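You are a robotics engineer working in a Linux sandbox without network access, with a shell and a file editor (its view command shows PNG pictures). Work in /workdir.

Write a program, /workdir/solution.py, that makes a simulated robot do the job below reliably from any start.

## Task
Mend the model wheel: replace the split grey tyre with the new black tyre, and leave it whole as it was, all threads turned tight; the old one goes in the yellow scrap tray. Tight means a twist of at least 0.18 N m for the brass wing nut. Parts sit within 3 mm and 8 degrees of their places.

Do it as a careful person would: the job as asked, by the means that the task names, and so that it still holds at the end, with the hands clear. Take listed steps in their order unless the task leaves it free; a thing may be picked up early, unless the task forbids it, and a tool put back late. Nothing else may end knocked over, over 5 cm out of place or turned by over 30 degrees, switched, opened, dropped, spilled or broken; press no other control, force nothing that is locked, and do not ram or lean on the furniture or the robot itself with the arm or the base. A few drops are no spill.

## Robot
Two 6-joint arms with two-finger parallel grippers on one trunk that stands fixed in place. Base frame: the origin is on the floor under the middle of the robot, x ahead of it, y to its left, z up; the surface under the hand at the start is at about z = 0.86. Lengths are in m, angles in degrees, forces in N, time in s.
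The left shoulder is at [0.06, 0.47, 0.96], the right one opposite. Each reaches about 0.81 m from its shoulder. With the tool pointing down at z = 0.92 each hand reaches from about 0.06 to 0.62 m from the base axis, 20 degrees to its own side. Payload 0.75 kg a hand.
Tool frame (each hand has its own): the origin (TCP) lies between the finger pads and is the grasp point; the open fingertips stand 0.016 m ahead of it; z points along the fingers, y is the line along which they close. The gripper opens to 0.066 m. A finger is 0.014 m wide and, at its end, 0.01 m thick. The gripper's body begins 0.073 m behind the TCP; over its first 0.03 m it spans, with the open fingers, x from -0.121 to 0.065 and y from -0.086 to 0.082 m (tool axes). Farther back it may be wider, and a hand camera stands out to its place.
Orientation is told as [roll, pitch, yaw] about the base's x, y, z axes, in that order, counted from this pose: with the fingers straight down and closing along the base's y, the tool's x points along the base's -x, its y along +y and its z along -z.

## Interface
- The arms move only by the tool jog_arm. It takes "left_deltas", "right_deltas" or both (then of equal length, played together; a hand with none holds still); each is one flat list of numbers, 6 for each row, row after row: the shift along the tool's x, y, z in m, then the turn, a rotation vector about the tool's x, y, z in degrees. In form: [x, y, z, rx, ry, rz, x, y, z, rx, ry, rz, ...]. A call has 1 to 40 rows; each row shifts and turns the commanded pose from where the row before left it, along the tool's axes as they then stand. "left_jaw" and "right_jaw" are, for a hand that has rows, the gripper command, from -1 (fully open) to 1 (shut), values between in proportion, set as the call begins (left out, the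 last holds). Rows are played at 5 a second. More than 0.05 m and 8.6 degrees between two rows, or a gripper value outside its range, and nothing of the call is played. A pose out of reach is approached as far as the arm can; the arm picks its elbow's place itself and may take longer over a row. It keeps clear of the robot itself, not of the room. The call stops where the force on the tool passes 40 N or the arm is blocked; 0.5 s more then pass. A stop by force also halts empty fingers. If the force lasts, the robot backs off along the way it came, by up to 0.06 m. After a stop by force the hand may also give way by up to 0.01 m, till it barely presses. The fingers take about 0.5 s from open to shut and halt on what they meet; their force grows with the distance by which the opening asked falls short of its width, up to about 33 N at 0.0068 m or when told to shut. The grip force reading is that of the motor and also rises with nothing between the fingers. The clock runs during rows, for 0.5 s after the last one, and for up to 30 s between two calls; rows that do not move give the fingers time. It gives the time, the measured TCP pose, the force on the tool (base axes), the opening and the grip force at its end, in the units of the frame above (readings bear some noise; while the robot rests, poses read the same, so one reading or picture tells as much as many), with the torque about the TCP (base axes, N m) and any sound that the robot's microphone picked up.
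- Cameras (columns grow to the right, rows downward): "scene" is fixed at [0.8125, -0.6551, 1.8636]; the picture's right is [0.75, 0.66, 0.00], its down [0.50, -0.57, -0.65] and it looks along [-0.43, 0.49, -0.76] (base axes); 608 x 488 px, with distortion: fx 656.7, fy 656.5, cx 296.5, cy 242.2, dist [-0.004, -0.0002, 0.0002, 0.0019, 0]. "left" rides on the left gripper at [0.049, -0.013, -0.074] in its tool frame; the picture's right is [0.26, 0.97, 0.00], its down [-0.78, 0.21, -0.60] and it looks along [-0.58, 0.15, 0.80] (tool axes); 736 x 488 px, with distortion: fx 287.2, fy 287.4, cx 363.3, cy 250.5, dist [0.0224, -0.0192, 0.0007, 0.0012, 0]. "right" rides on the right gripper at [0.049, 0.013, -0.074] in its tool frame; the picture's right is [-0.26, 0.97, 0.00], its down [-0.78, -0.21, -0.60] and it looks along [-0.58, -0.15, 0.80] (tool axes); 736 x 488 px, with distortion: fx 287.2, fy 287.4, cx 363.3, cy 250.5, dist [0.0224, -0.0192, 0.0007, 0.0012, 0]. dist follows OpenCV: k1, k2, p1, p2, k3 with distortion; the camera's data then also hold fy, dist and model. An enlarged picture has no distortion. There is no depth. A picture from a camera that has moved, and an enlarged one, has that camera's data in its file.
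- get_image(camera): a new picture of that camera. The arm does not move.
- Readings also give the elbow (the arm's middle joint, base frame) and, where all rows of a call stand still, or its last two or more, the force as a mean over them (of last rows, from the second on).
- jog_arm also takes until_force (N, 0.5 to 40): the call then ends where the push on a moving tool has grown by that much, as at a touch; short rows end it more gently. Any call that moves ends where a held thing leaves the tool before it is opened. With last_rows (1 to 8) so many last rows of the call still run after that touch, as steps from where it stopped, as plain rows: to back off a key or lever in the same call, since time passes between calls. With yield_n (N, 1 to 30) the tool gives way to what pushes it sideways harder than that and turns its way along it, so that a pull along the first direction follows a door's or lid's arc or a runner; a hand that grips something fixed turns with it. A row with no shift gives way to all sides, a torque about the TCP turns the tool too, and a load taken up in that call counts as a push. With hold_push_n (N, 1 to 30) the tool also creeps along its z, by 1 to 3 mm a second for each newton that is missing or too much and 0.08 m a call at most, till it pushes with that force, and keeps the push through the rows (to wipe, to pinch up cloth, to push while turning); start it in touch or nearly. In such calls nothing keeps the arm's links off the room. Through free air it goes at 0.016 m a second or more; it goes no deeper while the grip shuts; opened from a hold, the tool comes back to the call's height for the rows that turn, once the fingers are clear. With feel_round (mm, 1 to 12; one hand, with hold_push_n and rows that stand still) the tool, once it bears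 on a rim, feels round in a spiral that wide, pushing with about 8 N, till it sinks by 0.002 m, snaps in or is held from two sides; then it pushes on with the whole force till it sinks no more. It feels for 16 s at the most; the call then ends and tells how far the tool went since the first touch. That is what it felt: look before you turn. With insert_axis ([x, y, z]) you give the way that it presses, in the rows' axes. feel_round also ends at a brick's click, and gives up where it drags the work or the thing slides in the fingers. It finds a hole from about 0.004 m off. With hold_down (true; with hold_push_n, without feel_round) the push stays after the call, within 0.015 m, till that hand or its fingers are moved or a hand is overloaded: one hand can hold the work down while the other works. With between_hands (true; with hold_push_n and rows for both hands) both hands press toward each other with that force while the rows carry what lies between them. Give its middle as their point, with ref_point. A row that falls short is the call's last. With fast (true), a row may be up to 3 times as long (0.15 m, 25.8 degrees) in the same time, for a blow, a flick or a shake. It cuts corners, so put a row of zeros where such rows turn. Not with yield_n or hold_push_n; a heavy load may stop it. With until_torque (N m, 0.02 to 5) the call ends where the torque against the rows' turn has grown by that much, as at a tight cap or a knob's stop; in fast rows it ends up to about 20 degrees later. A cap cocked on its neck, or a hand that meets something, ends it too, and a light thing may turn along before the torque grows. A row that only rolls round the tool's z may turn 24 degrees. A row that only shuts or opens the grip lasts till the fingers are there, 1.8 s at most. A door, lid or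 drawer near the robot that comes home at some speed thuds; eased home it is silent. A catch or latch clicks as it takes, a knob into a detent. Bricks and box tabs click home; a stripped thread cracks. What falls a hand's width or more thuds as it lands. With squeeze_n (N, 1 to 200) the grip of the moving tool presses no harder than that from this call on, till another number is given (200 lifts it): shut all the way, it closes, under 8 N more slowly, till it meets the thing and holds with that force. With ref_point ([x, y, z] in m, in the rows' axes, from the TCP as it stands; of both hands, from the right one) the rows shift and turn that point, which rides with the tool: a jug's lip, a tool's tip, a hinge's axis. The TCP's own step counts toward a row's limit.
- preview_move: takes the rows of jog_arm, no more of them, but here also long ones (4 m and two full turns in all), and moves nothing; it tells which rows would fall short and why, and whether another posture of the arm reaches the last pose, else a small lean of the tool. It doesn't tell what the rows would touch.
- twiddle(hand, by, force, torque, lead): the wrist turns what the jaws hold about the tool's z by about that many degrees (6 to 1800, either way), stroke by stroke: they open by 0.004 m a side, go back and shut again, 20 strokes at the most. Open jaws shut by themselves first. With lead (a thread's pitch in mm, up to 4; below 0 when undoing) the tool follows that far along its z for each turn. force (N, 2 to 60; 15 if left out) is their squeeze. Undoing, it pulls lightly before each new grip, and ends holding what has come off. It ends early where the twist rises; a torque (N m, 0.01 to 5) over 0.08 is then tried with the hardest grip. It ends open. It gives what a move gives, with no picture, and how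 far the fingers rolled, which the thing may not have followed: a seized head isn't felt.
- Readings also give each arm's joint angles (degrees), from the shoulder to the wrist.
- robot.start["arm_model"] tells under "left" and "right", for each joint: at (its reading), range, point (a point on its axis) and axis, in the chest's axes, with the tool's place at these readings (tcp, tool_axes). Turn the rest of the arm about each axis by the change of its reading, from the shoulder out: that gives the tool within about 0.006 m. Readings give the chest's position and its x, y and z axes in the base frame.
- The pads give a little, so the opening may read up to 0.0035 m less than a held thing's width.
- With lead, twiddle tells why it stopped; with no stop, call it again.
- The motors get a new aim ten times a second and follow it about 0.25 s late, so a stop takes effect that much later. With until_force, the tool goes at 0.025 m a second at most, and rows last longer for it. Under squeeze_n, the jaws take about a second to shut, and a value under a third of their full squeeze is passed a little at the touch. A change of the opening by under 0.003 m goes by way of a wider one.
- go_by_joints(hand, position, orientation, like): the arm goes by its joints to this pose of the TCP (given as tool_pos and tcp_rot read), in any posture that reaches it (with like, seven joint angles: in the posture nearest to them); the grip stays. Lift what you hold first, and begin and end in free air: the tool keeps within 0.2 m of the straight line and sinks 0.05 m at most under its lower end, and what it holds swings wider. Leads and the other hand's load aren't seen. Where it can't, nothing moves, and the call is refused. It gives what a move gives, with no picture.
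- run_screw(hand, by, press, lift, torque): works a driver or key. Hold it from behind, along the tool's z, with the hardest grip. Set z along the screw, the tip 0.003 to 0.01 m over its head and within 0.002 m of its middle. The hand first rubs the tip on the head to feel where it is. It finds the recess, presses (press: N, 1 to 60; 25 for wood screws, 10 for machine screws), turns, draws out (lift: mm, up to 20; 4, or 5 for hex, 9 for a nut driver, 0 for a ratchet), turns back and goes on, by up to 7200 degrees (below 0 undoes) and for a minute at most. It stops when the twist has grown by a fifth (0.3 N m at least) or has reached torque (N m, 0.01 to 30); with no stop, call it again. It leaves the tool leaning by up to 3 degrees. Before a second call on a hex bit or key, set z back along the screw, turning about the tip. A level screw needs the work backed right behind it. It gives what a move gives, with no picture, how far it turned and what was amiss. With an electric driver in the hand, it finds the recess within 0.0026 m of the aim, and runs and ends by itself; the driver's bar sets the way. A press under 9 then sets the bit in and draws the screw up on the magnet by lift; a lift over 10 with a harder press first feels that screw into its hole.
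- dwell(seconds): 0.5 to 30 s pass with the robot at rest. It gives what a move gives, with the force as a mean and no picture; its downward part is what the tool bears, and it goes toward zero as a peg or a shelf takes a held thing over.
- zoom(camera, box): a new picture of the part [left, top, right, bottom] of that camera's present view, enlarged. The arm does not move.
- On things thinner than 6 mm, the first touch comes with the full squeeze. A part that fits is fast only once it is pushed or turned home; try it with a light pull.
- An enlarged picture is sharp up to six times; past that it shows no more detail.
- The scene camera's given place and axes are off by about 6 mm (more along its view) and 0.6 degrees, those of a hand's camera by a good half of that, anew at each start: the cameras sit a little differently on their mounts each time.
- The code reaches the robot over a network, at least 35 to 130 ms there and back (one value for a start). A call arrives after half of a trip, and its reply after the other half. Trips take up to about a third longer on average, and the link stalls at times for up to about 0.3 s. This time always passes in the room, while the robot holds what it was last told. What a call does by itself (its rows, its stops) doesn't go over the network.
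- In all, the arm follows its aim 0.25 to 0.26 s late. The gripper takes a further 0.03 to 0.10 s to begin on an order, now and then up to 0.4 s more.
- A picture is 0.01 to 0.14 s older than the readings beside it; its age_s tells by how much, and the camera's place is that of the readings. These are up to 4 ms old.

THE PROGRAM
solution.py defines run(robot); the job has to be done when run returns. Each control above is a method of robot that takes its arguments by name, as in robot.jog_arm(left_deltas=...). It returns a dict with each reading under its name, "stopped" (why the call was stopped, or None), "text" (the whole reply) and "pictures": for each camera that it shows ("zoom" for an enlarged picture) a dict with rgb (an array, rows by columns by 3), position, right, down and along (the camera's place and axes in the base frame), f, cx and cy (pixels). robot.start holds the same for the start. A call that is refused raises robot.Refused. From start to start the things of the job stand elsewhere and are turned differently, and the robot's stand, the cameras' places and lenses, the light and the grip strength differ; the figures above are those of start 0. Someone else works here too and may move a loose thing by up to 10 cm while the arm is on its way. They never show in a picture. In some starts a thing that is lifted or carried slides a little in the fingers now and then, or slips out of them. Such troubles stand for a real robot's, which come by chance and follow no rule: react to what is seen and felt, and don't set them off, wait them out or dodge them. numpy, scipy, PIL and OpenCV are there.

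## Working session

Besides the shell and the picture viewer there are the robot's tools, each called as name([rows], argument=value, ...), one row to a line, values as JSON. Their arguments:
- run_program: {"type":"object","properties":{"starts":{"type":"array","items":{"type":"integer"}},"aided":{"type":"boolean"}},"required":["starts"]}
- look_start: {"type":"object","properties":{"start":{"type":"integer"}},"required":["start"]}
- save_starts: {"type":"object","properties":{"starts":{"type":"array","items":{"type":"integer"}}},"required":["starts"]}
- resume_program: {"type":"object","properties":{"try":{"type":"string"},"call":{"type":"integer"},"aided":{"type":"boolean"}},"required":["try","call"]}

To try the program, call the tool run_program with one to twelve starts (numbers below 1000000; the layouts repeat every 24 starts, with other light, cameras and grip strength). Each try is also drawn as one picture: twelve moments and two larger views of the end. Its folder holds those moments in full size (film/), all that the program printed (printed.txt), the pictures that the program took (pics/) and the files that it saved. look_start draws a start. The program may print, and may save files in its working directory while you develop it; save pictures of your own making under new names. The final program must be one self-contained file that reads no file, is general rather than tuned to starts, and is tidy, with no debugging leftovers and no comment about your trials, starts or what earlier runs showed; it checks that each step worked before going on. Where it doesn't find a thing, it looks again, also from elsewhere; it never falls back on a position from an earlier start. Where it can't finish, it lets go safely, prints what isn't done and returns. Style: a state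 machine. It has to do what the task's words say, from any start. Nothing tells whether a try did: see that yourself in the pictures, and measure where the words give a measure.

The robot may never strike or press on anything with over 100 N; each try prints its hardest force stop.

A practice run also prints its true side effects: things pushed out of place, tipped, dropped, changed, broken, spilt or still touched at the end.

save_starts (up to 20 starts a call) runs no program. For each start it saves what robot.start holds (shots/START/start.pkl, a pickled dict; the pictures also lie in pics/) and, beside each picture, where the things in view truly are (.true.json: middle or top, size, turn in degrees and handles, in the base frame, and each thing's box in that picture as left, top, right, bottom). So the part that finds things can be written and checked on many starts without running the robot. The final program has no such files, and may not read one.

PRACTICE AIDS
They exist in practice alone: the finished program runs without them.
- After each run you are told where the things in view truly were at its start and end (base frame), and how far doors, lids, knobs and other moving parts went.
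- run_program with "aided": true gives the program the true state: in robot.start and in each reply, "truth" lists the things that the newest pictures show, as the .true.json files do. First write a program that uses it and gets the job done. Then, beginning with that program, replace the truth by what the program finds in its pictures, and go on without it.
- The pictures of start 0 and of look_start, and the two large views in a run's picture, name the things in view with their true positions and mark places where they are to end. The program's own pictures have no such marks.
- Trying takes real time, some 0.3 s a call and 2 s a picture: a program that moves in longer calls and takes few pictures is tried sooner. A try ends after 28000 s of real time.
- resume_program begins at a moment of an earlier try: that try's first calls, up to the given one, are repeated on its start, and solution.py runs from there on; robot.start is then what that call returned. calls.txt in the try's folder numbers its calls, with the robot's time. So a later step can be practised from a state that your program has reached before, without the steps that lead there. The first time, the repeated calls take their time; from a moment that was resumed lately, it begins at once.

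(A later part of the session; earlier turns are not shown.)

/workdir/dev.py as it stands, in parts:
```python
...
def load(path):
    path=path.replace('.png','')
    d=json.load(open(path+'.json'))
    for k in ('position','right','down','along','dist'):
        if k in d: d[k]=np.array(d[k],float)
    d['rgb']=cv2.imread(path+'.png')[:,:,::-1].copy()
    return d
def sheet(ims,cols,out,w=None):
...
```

```bash
cd /workdir; ls; ls src runs; cat src/a_core.py
```

```text
__pycache__
base.py
body.py
dev.py
lib.py
pics
runs
shots
show.py
solution.py
src
start0
t1.py
t10.py
t11.py
t12.py
t2.py
t3.py
t4.py
t5.py
t6.py
t7.py
t8.py
t9.py
tmp
runs:
003_start4
004_start4
004_start9
005_start4
005_start9
006_start9
007_start4
007_start9
008_start4
008_start9
009_start9
010_start0
010_start10
010_start17
010_start5
011_start4
012_start4
013_start4
014_start4
015_start4
016_start4
017_start4
018_start4
019_start4
020_start4
021_start4
022_start4
023_start4
024_start4

src:
a_core.py
x_explore.py
import cv2
import numpy as np
from scipy.optimize import least_squares
from scipy.spatial.transform import Rotation

TABLE = 0.86
UP = np.array([0.0, 0.0, 1.0])
FINGERS_DOWN = np.diag([-1.0, 1.0, -1.0])
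STILL = [0.0] * 6


class Failed(Exception):
    """A step that cannot be finished."""


def turn(rotvec):
    return Rotation.from_rotvec(rotvec).as_matrix()


def rotvec_of(matrix):
    return Rotation.from_matrix(matrix).as_rotvec()


def spin(degrees):
    return turn(UP * np.radians(degrees))


def wrap(degrees, period=360.0):
    return (degrees + period / 2) % period - period / 2


def bearing(vector):
    return np.degrees(np.arctan2(vector[1], vector[0]))


def along(degrees):
    return np.array([np.cos(np.radians(degrees)), np.sin(np.radians(degrees)), 0.0])


def at(place, z):
    return np.array([place[0], place[1], z])


def apart(a, b):
    return float(np.hypot(a[0] - b[0], a[1] - b[1]))


def yaw_of(axes):
    return bearing(spin(-90) @ axes[:, 1])


def pointing_down(yaw):
    return spin(yaw) @ FINGERS_DOWN


class Reading:
    """What the motors tell of one arm at one moment."""

    def __init__(self, reply, side):
        self.place = np.array(reply[side + '_tool_pos'])
        self.axes = Rotation.from_euler('xyz', reply[side + '_tcp_rot'], degrees=True).as_matrix() @ FINGERS_DOWN
        self.joints = np.radians(reply[side + '_joint angles'])[Arm.JOINTS]
        self.gap = reply[side + '_finger_gap']
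        self.force = np.array(reply[side + '_ft_force'])
        self.torque = np.array(reply[side + '_torque'])


class Link:
    """The line to the robot; it keeps the newest readings."""

    def __init__(self, robot):
        self.robot = robot
        self.reply = robot.start

    def call(self, control, **arguments):
        reply = getattr(self.robot, control)(**arguments)
        if 'left_tool_pos' in reply:
            self.reply = reply
        return reply


class Arm:
    JOINTS = [0, 1, 3, 4, 5, 6]
    HAND_LENGTH = 0.2
    STRETCH = 0.594
    ROLL_LIMIT = 168.0

    def __init__(self, link, side, start):
        self.link, self.side = link, side
        self.outward = 1.0 if side == 'left' else -1.0
        model = start['arm_model'][side]
        chest, chest_axes = np.array(start['chest position']), np.array(start['chest axes']).T
        self.rest = np.radians(model['at'])[self.JOINTS]
        self.pivots = np.array(model['point'])[self.JOINTS] @ chest_axes.T + chest
        self.hinges = np.array(model['axis'])[self.JOINTS] @ chest_axes.T
        self.hinges /= np.linalg.norm(self.hinges, axis=1)[:, None]
        self.rest_place = chest_axes @ model['tcp'] + chest
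        self.shoulder = self.pivots[1]
        self.error = np.zeros(15)
        now, picture = Reading(start, side), start['pictures'][side]
        self.lens_place = now.axes.T @ (picture['position'] - now.place)
        self.lens_axes = now.axes.T @ np.c_[picture['right'], picture['down'], picture['along']]
        self.lens = picture['f'], picture['cx'], picture['cy'], picture['rgb'].shape[1], picture['rgb'].shape[0]

    def now(self):
        return Reading(self.link.reply, self.side)

    def chain(self, joints):
        """Tool place, tool turn since the start, and Jacobian of the place."""
        axes, shift, hinges, pivots = np.eye(3), np.zeros(3), [], []
        for hinge, pivot, angle in zip(self.hinges, self.pivots, joints - self.rest):
            hinges.append(axes @ hinge)
            pivots.append(axes @ pivot + shift)
            step = turn(hinge * angle)
            shift = shift + axes @ (pivot - step @ pivot)
            axes = axes @ step
        place = axes @ self.rest_place + shift
        return place, axes, np.cross(hinges, place - np.array(pivots)).T

    def pose(self, reading=None, error=None):
        """The tool's true pose: the reading with the joint offsets and the base shift put right."""
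        reading = reading or self.now()
        error = self.error if error is None else error
        read_place, read_axes, _ = self.chain(reading.joints)
        true_place, true_axes, _ = self.chain(reading.joints + error[:6])
        return reading.place + true_place - read_place + error[6:9], true_axes @ read_axes.T @ reading.axes

    def azimuth(self, place):
        return bearing(place - self.shoulder)

    def rows_to(self, place, axes, step=0.03):
        start, start_axes = self.pose()
        skew = self.now().axes @ start_axes.T
        yaws = [self.azimuth(p) + wrap(yaw_of(a) - self.azimuth(p)) for p, a in ((start, start_axes), (place, axes))]
        if abs(wrap(yaws[1] - yaws[0])) < 10:
            yaws[1] = yaws[0] + wrap(yaws[1] - yaws[0])
        leans = [rotvec_of(a @ pointing_down(y).T) for a, y in zip((start_axes, axes), yaws)]
        swing = abs(yaws[1] - yaws[0]) + np.degrees(np.linalg.norm(leans[1] - leans[0]))
        count = max(1, int(np.ceil(np.linalg.norm(place - start) / step)), int(np.ceil(swing / 8.2)))
        rows, before = [], start_axes
        for share in np.arange(1, count + 1) / count:
            after = turn(leans[0] + share * (leans[1] - leans[0])) @ pointing_down(yaws[0] + share * (yaws[1] - yaws[0]))
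            rows += [*(skew @ before).T @ (place - start) / count, *np.degrees(rotvec_of(before.T @ after))]
            before = after
        return rows

    def jog(self, rows, jaw=None, **options):
        if jaw is not None:
            options[self.side + '_jaw'] = float(jaw)
        for first in range(0, len(rows), 240):
            reply = self.link.call('jog_arm', **{self.side + '_deltas': [float(v) for v in rows[first:first + 240]]}, **options)
            if reply['stopped']:
                break
        return reply

    def move(self, place, axes, step=0.03, **options):
        return self.jog(self.rows_to(place, axes, step), **options)

    def roll(self, degrees, advance=0.0, step=20.0, **options):
        count = int(np.ceil(abs(degrees) / step))
        return self.jog([0, 0, advance / count, 0, 0, degrees / count] * count, **options)

    def open_to(self, gap, wait=3, **options):
        return self.jog(STILL * wait, jaw=np.clip(1 - gap / 0.033, -1, 1), **options)

    def nudge(self, shift, roll=0.0, count=1, **options):
        """A small shift by waist, shoulder and wrist pitch alone, so that the other joints stay put."""
        now = self.now()
        before, before_axes, jacobian = self.chain(now.joints)
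        change = np.zeros(6)
        change[[0, 1, 4]] = np.linalg.solve(jacobian[:, [0, 1, 4]], shift)
        after, after_axes, _ = self.chain(now.joints + change)
        count = max(count, int(np.ceil(abs(roll) / 8)))
        rows, axes = [], now.axes
        for share in np.arange(1, count + 1) / count:
            turned = turn(share * rotvec_of(after_axes @ before_axes.T)) @ now.axes @ spin(share * roll)
            rows += [*axes.T @ (after - before) / count, *np.degrees(rotvec_of(axes.T @ turned))]
            axes = turned
        return self.jog(rows, **options)

    def sideways(self, place, slack):
        """The share of the level miss that is worth putting right now."""
        here = self.pose()[0]
        ways = np.array([along(self.azimuth(here)), along(self.azimuth(here) + 90)])
        miss = ways @ (place - here)
        return 0.7 * (miss * (np.abs(miss) > slack)) @ ways

    def settle(self, place, axes, side=0.001, height=0.0015, tries=12):
        """Creep up on a pose against the joints' friction."""
        boost, last = 1.0, None
        for attempt in range(tries):
            here, here_axes = self.pose()
            miss, twist = place - here, np.degrees(np.linalg.norm(rotvec_of(axes @ here_axes.T)))
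            if np.linalg.norm(miss) > 0.02 or twist > 2.0:
                self.move(here + miss * (1.0 if np.linalg.norm(miss) > 0.02 else 0.6), axes)
                continue
            if apart(place, here) < side and abs(miss[2]) < height:
                return True
            stuck = last is not None and abs(miss[2] - last) < 0.0005
            boost, last = boost * 1.7 if stuck else 1.0, miss[2]
            rise = 0.7 * miss[2] if abs(miss[2]) > 0.6 * height else 0.0
            self.nudge(self.sideways(place, side / 2) + UP * np.clip(rise * boost, -max(abs(rise), 0.004), max(abs(rise), 0.004)))
        return False

    def look(self, point=None, radius=None, box=None):
        """An enlarged picture of the ball round a point, or of a box."""
        self.jog(STILL * 2)
        f, cx, cy, width, height = self.lens
        if box is None:
            place, axes = self.pose()
            seen = self.lens_axes.T @ (axes.T @ (point - place) - self.lens_place - self.error[9:12])
            half = min(f * radius / seen[2], height / 2 - 1)
            u = np.clip(cx + f * seen[0] / seen[2], min(1.5 * half, width / 2), max(width - 1.5 * half, width / 2))
            v = np.clip(cy + f * seen[1] / seen[2], half, height - half)
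            box = [u - 1.5 * half, v - half, u + 1.5 * half, v + half]
        picture = self.link.call('zoom', camera=self.side, box=[int(round(v)) for v in box])['pictures']['zoom']
        return View(picture, self)


class View:
    """An undistorted picture with the pose of its camera."""

    def __init__(self, picture, arm=None):
        self.rgb, self.arm = picture['rgb'], arm
        self.f, self.middle = picture['f'], np.array([picture['cx'], picture['cy']])
        self.place = np.array(picture['position'])
        self.axes = np.c_[picture['right'], picture['down'], picture['along']]
        if arm:
            self.reading = arm.now()
            self.correct()
        smooth = cv2.GaussianBlur(self.rgb.astype(np.float32), (0, 0), 0.7) + 2
        grey = smooth.min(axis=2)
        self.colour = smooth / np.median(smooth[grey >= np.percentile(grey, 85)], axis=0)

    def correct(self, error=None):
        error = self.arm.error if error is None else error
        self.tool_place, self.tool_axes = self.arm.pose(self.reading, error)
        self.place = self.tool_place + self.tool_axes @ (self.arm.lens_place + error[9:12])
        self.axes = self.tool_axes @ turn(error[12:15]) @ self.arm.lens_axes

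    def project(self, points):
        seen = (np.asarray(points) - self.place) @ self.axes
        return self.middle + self.f * seen[..., :2] / seen[..., 2:]

    def on_level(self, pixels, z):
        pixels = np.asarray(pixels, float)
        rays = np.concatenate([(pixels - self.middle) / self.f, np.ones(pixels.shape[:-1] + (1,))], axis=-1) @ self.axes.T
        return self.place + rays * (z - self.place[2]) / rays[..., 2:]
```

```bash
cd /workdir; cat src/x_explore.py; cat body.py; cat show.py dev.py lib.py
```

```text
import pickle
np.set_printoptions(precision=4,suppress=True,linewidth=200)
def spots(mask,lo,hi):
    n,l,s,c=cv2.connectedComponentsWithStats((~mask).astype(np.uint8),connectivity=4)
    H,W=mask.shape
    return np.array([c[i] for i in range(1,n) if lo<s[i,4]<hi and s[i,4]>0.6*s[i,2]*s[i,3] and 0.6<s[i,2]/s[i,3]<1.6 and s[i,0]>0 and s[i,1]>0 and s[i,0]+s[i,2]<W and s[i,1]+s[i,3]<H]).reshape(-1,2)
def wheel_marks(W):
    return np.array([at(W,0.9268)+0.0175*along(30*k) for k in range(12)]),np.array([at(W,0.8678)+[i*.027,j*.027,0] for i in(-1,1) for j in(-1,1)])
def match(v,W):
    r,g,b=v.colour.transpose(2,0,1); B,S=spots(r>1.55*b,40,700),spots(b>1.4*r,60,1200); PB,PS=wheel_marks(W); ub=v.project(PB)
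    best=min(((np.linalg.norm(B[:,None]-ub[None]-(x-u),axis=2).min(1).clip(0,10).sum(),*(x-u)) for x in B for u in ub))
    sh=np.array(best[1:]); d=np.linalg.norm(B[:,None]-ub[None]-sh,axis=2); k=d.min(1)<18
    e=np.linalg.norm(S[:,None]-v.project(PS)[None]-sh,axis=2); m=e.min(1)<45
    return np.vstack([PB[d.argmin(1)[k]],PS[e.argmin(1)[m]]]),np.vstack([B[k],S[m]])
PRIOR=np.r_[np.radians([1.5,1.5,1.5,3,3,2]),[0.003]*3,[0.004]*3,np.radians([0.4]*3)]
def calibrate(arm,obs,tips=None):
    def res(x):
        o=[]
        for v,P,U in obs: v.correct(x*PRIOR); o.append((v.project(P)-U).ravel()/0.7)
        if tips is not None: o.append((v.project(v.tool_place+tip_corners(v.reading.gap)@v.tool_axes.T)-tips).ravel()/0.7)
        return np.r_[np.concatenate(o),x]
    r=least_squares(res,arm.error/PRIOR,method='lm'); arm.error=r.x*PRIOR
    print('cal rms',np.sqrt(np.mean(r.fun**2)).round(2),[len(o[1]) for o in obs],np.degrees(arm.error[:6]).round(2),(arm.error[6:12]*1000).round(1),np.degrees(arm.error[12:]).round(2))
def say(arm,tag,ref=np.zeros(3)):
    p,R=arm.pose(); n=arm.now(); r=arm.link.reply
    print(f"{tag} t={r['clock']:.0f} p={((p-ref)*1000).round(1)} tilt={np.degrees(R[:2,2]).round(1)} yaw={yaw_of(R):.0f} q6={np.degrees(n.joints[5]):.0f} gap={n.gap*1000:.1f} F={n.force} Tz={n.torque[2]} {r['stopped'] or ''}",[k for k in r if 'reach' in k or 'sound' in k or 'heard' in k] or '')
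def setup(robot):
    link=Link(robot); st=robot.start
    T={t['name']:t for t in st['truth']}; W=np.array(T['red bead ring']['centre'])
    arms={s:Arm(link,s,st) for s in('left','right')}
    a,o=(arms['right'],arms['left']) if W[1]<0 else (arms['left'],arms['right'])
    o.move(np.array([0.33,0.40*o.outward,1.10]),pointing_down(0))
    az=a.azimuth(W); a.move(at(W,1.02)-0.03*along(az),pointing_down(az)); obs=[]
    t0=wrap(bearing(a.lens_place)-az,90)
    for tw in np.clip([t0,t0+90,t0-90,t0-180*np.sign(t0)],-168,168):
        a.move(at(W,0.975),pointing_down(az+tw)); a.move(at(W,0.975),pointing_down(az+tw))
        v=a.look(box=[205,55,535,275]); obs.append((v,*match(v,W))); calibrate(a,obs)
    calibrate(a,obs,find_tips([o[0] for o in obs]))
    return link,a,o,W,T,obs
def save(name,*things):
    class P(pickle.Pickler):
        def persistent_id(self,o):
            if isinstance(o,Link): return 'link'
            if isinstance(o,type) and globals().get(o.__name__) is o: return o.__name__
        def reducer_override(self,o):
            if globals().get(type(o).__name__) is type(o): return object.__new__,(type(o),),o.__dict__
            return NotImplemented
    P(open(name,'wb')).dump(things)
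def restore(link,path):
    class U(pickle.Unpickler):
        def persistent_load(self,n): return link if n=='link' else globals()[n]
    return U(open(path,'rb')).load()
def tip_corners(gap,x=0.0083):
    return np.array([[x,-gap/2,0.016],[x,gap/2,0.016]])
def find_tips(views):
    view=views[0]
    light=np.max([v.colour.max(axis=2) for v in views],axis=0)
    dark=cv2.morphologyEx((light<0.62).astype(np.uint8),cv2.MORPH_OPEN,np.ones((2,2),np.uint8))
    labels=cv2.connectedComponents(dark,connectivity=4)[1]
    found=[]
    for corner in tip_corners(view.reading.gap):
        out=np.sign(corner[1])
        see=lambda d: view.project(view.tool_place+view.tool_axes@(corner+d))
        pixel=see([0,0,0]); way=sum((see(d)-pixel)/np.linalg.norm(see(d)-pixel) for d in([0.001,0,0],[0,-out*0.001,0]))
        body=np.clip(see([-0.002,out*0.002,-0.014]),0,np.array(dark.shape[::-1])-1).astype(int)
        rows,cols=np.nonzero((labels==labels[body[1],body[0]])&(dark>0)); P=np.c_[cols,rows]
        P=P[np.linalg.norm(P-pixel,axis=1)<110]
        found.append(P[np.argsort(P@way)[-3:]].mean(axis=0))
    return np.array(found)
def truth(link,*names):
    T=link.call('zoom',camera='scene',box=[0,0,600,480]).get('truth') or []
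    print('   truth',[(t['name'].split()[-1],t['centre'],t['yaw'],t['tilt']) for t in T if 'centre' in t and any(n in t['name'] for n in names)])
def told(r,*names):
    print('   truth',[(t['name'].split()[-1],t['centre'],t['yaw'],t['tilt']) for t in r.get('truth',[]) if 'centre' in t and any(n in t['name'] for n in names)])

def run(robot):
    link=Link(robot); a,o,W,T,obs=restore(link,'/workdir/runs/020_start4/state.pkl')
    W0=at(W,0); az=a.azimuth(W); D=pointing_down(90)
    a.settle(at(W,0.959),D,0.0005,0.002)
    for k in range(16):
        a.nudge(a.sideways(W,0.0003)-UP*0.0018)
        if a.now().force[2]>5: break
    for k in range(14):
        r=a.roll(180,until_torque=0.12,step=10)
        if r['stopped']: print(k); say(a,'cw',W0); break
        a.open_to(0.040); a.roll(-180); a.settle(at(W,max(0.946,0.951-0.0005*k)),D,0.001,0.002,6); a.open_to(0,4)
    if a.now().joints[5]>1.2:
        D=pointing_down(yaw_of(a.pose()[1])+180); a.open_to(0.040); a.roll(-180); a.settle(at(W,0.946),D,0.001,0.002,6); a.open_to(0,4)
    for k in range(26):
        r=a.jog([0,0,0,0,0,1.5]*2+STILL*2); n=a.now(); p,R=a.pose()
        extra=[l for l in r['text'].split('\n') if not l.startswith(('left','right','chest','clock'))]
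        s=''
        if k%2==0:
            T=a.link.call('zoom',camera='right',box=[250,80,480,260])['truth']; s=[(t['name'][-3:],t['yaw'],t['tilt']) for t in T if t['name'][-3:] in('nut','rim')]
        print(f"{yaw_of(R):.1f} Tz={n.torque[2]} gap={n.gap*1000:.1f}",s,extra or '')
    a.look(at(W,0.935),0.025)
from dev import *
import sys
run,a,b,cols,w=sys.argv[1],int(sys.argv[2]),int(sys.argv[3]),int(sys.argv[4]),int(sys.argv[5])
P=sorted(p for p in glob.glob(f'runs/{run}*/pics/*.png') if not os.path.basename(p).startswith('000'))
P=P[a:b if b else None]; print([os.path.basename(p)[:3] for p in P])
sheet([(255*(load(p)['rgb']/255.)**0.8).astype(np.uint8) for p in P],cols,'tmp/a.png',w=w)
import json,cv2,numpy as np,glob,os,pickle
from scipy.spatial.transform import Rotation as Rot
from scipy.optimize import least_squares
np.set_printoptions(precision=4,suppress=True,linewidth=170)
def load(path):
    path=path.replace('.png','')
    d=json.load(open(path+'.json'))
    for k in ('position','right','down','along','dist'):
        if k in d: d[k]=np.array(d[k],float)
    d['rgb']=cv2.imread(path+'.png')[:,:,::-1].copy()
    return d
def sheet(ims,cols,out,w=None):
    if w: ims=[cv2.resize(i,(w,int(w*i.shape[0]/i.shape[1])),interpolation=cv2.INTER_AREA) for i in ims]
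    H=max(i.shape[0] for i in ims);W=max(i.shape[1] for i in ims)
    rows=(len(ims)+cols-1)//cols
    S=np.zeros((rows*H,cols*W,3),np.uint8)
    for k,i in enumerate(ims):
        if i.ndim==2: i=np.dstack([i]*3)
        S[k//cols*H:k//cols*H+i.shape[0],k%cols*W:k%cols*W+i.shape[1]]=i
    cv2.imwrite(out,S[:,:,::-1])
import sys,pickle
from dev import *
G={}
def use(*files):
    for f in files: exec(compile(open(f).read(),f,'exec'),G)
    return G
class FakeRobot:
    def __init__(s,start): s.start=start
```

View /workdir/start0/pics/000_scene.png

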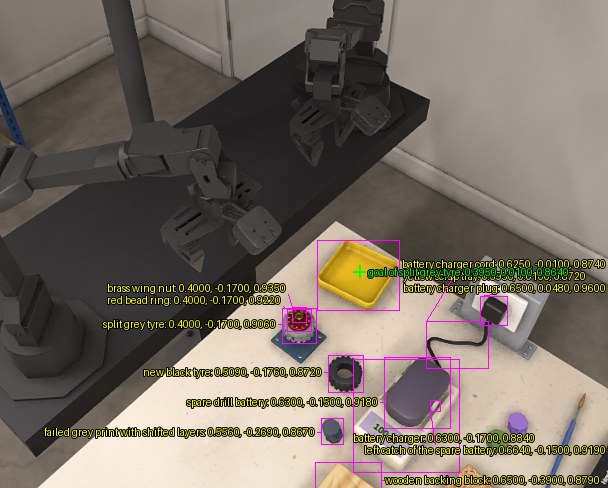

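```bash
cd /workdir; ls shots/0 shots/0/pics; cat shots/0/pics/*scene*.true.json | python3 -c "
import json,sys
d=json.load(sys.stdin)
for t in (d if isinstance(d,list) else d.get('things',d)): print(t)
"; python3 -c "
from dev import *
ims=[load(glob.glob(f'shots/{s}/pics/*scene.png')[0])['rgb'] for s in range(12)]
sheet(ims,4,'tmp/a.png',w=500)
ims=[load(glob.glob(f'shots/{s}/pics/*scene.png')[0])['rgb'] for s in range(12,24)]
sheet(ims,4,'tmp/b.png',w=500)
"
```

```text
shots/0:
pics
start.pkl

shots/0/pics:
000_left.json
000_left.png
000_left.true.json
000_right.json
000_right.png
000_right.true.json
000_scene.json
000_scene.png
000_scene.true.json
{'name': 'new black tyre', 'centre': [0.509, -0.176, 0.872], 'size': [0.058, 0.058, 0.024], 'yaw': 136.0, 'tilt': 0, 'foot_top_z': [0.86, 0.884], 'box': [328, 355, 363, 392]}
{'name': 'red bead ring', 'centre': [0.4, -0.17, 0.922], 'size': [0.042, 0.042, 0.008], 'yaw': -90.0, 'tilt': 0, 'foot_top_z': [0.918, 0.926], 'box': [287, 309, 311, 331]}
{'name': 'brass wing nut', 'centre': [0.4, -0.17, 0.935], 'size': [0.034, 0.014, 0.017], 'yaw': -90.0, 'tilt': 0, 'foot_top_z': [0.926, 0.943], 'box': [292, 307, 306, 322]}
{'name': 'split grey tyre', 'centre': [0.4, -0.17, 0.906], 'size': [0.058, 0.058, 0.024], 'yaw': -90.0, 'tilt': 0, 'foot_top_z': [0.894, 0.918], 'box': [282, 308, 316, 343]}
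{'name': 'yellow scrap tray', 'top': [0.395, 0.01, 0.864], 'size': [0.11, 0.11], 'yaw': -81.0}
{'name': 'yellow scrap tray', 'centre': [0.395, 0.01, 0.872], 'size': [0.12, 0.12, 0.024], 'yaw': -81.0, 'tilt': 0, 'foot_top_z': [0.86, 0.884], 'box': [317, 240, 399, 310]}
{'name': 'failed grey print with shifted layers', 'centre': [0.556, -0.269, 0.867], 'size': [0.039, 0.03, 0.015], 'yaw': 164.0, 'tilt': 0, 'foot_top_z': [0.86, 0.875], 'box': [321, 418, 343, 444]}
{'name': 'right catch of the spare battery', 'centre': [0.597, -0.15, 0.919], 'moves': 'slides', 'axis': [1.0, 0.0, 0.0], 'now': -0.0, 'shut_open': [0.0, 0.003]}
{'name': 'battery charger plug', 'centre': [0.65, 0.048, 0.96], 'size': [0.036, 0.04, 0.043], 'yaw': 0.0, 'tilt': 90, 'foot_top_z': [0.94, 0.98], 'box': [480, 296, 507, 325]}
{'name': 'spare drill battery', 'centre': [0.63, -0.15, 0.918], 'size': [0.065, 0.112, 0.034], 'yaw': 0.0, 'tilt': 0, 'foot_top_z': [0.901, 0.934], 'box': [384, 357, 450, 428]}
{'name': 'battery charger', 'centre': [0.63, -0.17, 0.884], 'size': [0.095, 0.17, 0.048], 'yaw': 0.0, 'tilt': 0, 'foot_top_z': [0.86, 0.908], 'box': [353, 359, 459, 472]}
{'name': 'battery charger cord', 'centre': [0.625, -0.01, 0.874], 'corners': [[0.578, -0.022, 0.863], [0.63, -0.085, 0.875], [0.655, 0.033, 0.875], [0.647, 0.038, 0.917]], 'top_z': 0.93, 'box': [426, 321, 488, 368]}
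{'name': 'left catch of the spare battery', 'centre': [0.664, -0.15, 0.919], 'moves': 'slides', 'axis': [-1.0, 0.0, 0.0], 'now': -0.0, 'shut_open': [0.0, 0.003], 'box': [430, 400, 440, 411]}
{'name': 'wooden backing block', 'centre': [0.65, -0.39, 0.879], 'size': [0.16, 0.09, 0.038], 'yaw': 94.0, 'tilt': 0, 'foot_top_z': [0.86, 0.898], 'box': [315, 462, 381, 493]}
```

View /workdir/tmp/a.png

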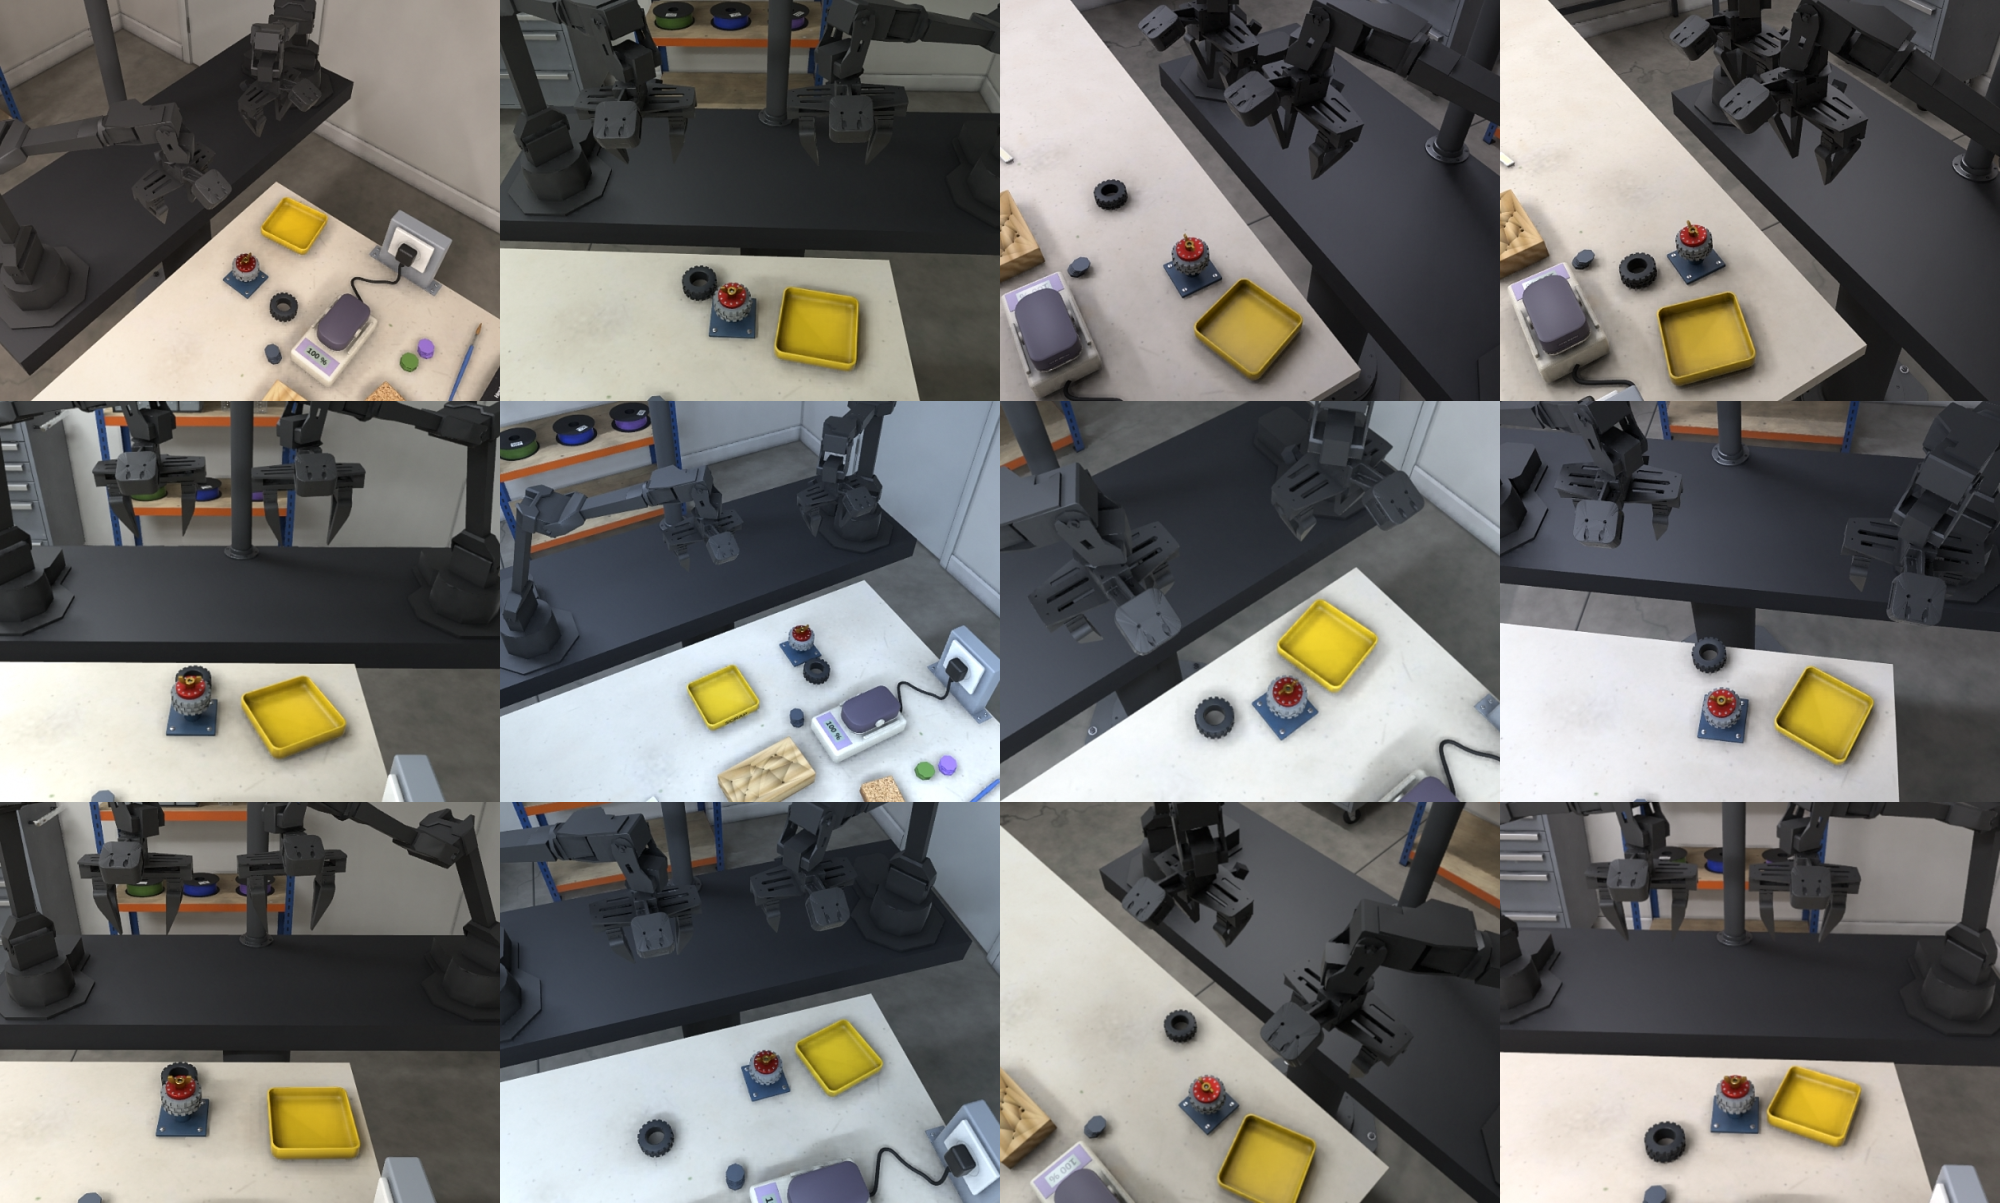

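View /workdir/tmp/b.png

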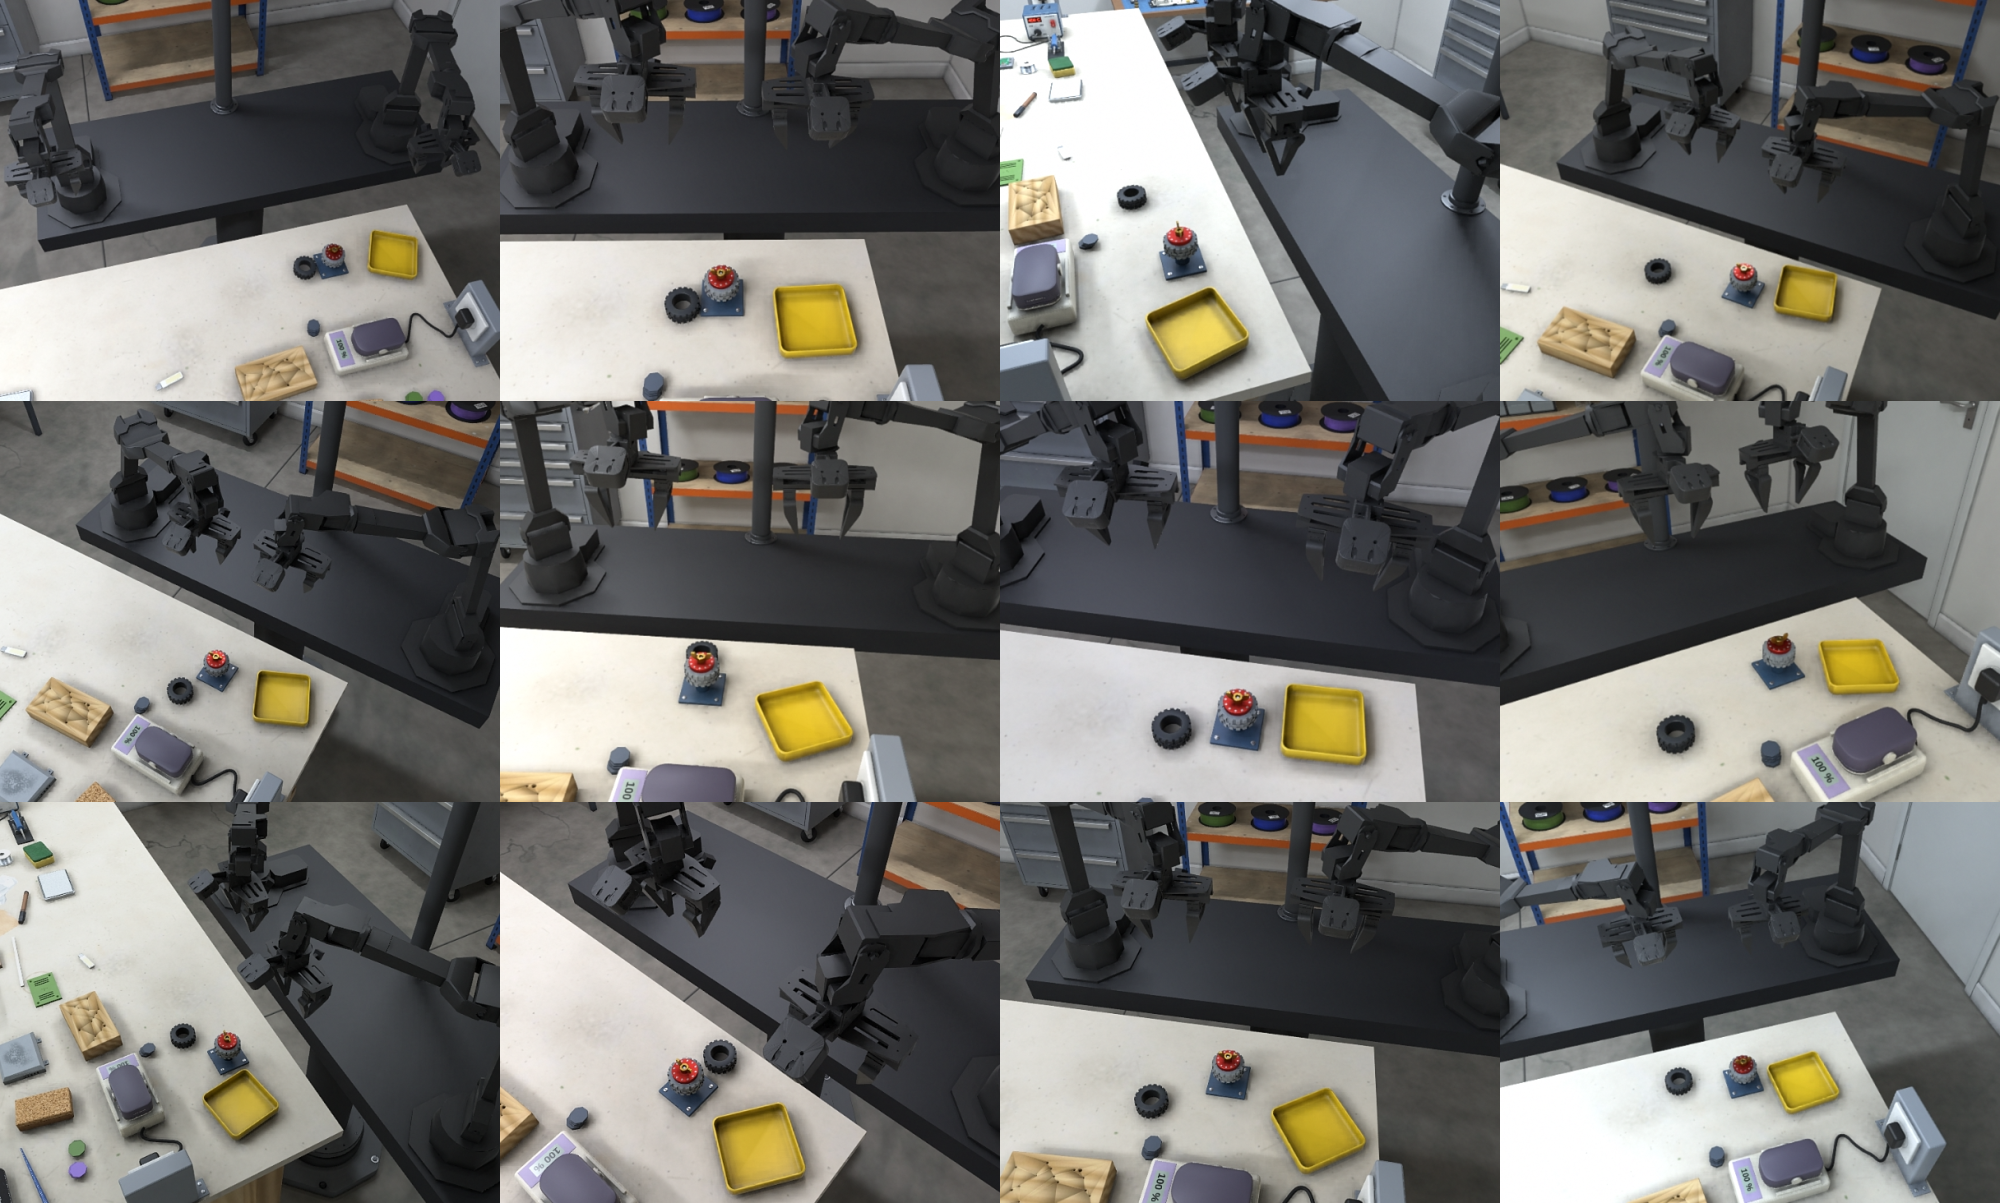

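```bash
cd /workdir; cat > t13.py <<'E'
from dev import *
for s in range(24):
    T={}
    for f in glob.glob(f'shots/{s}/pics/*.true.json'):
        for t in json.load(open(f)):
            if 'centre' in t: T[t['name']]=t
    W=np.array(T['red bead ring']['centre']); N=np.array(T['new black tyre']['centre']); Y=np.array(T['yellow scrap tray']['centre'])
    L=np.array([0.06,0.47]);R=np.array([0.06,-0.47])
    d=lambda p:f"L{np.linalg.norm(p[:2]-L):.3f} R{np.linalg.norm(p[:2]-R):.3f}"
    P=T.get('failed grey print with shifted layers')
    print(s,'W',W[:2],d(W),'| N',(N-W)[:2],d(N),'| Y',(Y-W)[:2],T['yellow scrap tray']['yaw'],d(Y),'| print',None if P is None else (np.array(P['centre'])-W)[:2])
E
python3 t13.py; python3 show.py 020 0 0 4 480; ls runs/020_start4/pics | head -50
```

```text
['007', '012', '017', '022', '037', '040', '058', '106', '111', '160', '164', '202', '206', '246', '250', '258']
000_left.json
000_left.png
000_right.json
000_right.png
000_scene.json
000_scene.png
007_zoom.json
007_zoom.png
012_zoom.json
012_zoom.png
017_zoom.json
017_zoom.png
022_zoom.json
022_zoom.png
037_zoom.json
037_zoom.png
040_zoom.json
040_zoom.png
058_zoom.json
058_zoom.png
106_zoom.json
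106_zoom.png
111_zoom.json
111_zoom.png
160_zoom.json
160_zoom.png
164_zoom.json
164_zoom.png
202_zoom.json
202_zoom.png
206_zoom.json
206_zoom.png
246_zoom.json
246_zoom.png
250_zoom.json
250_zoom.png
258_zoom.json
258_zoom.pngTraceback (most recent call last):
  File "/workdir/t13.py", line 7, in <module>
    W=np.array(T['red bead ring']['centre']); N=np.array(T['new black tyre']['centre']); Y=np.array(T['yellow scrap tray']['centre'])
               ~^^^^^^^^^^^^^^^^^
KeyError: 'red bead ring'
```

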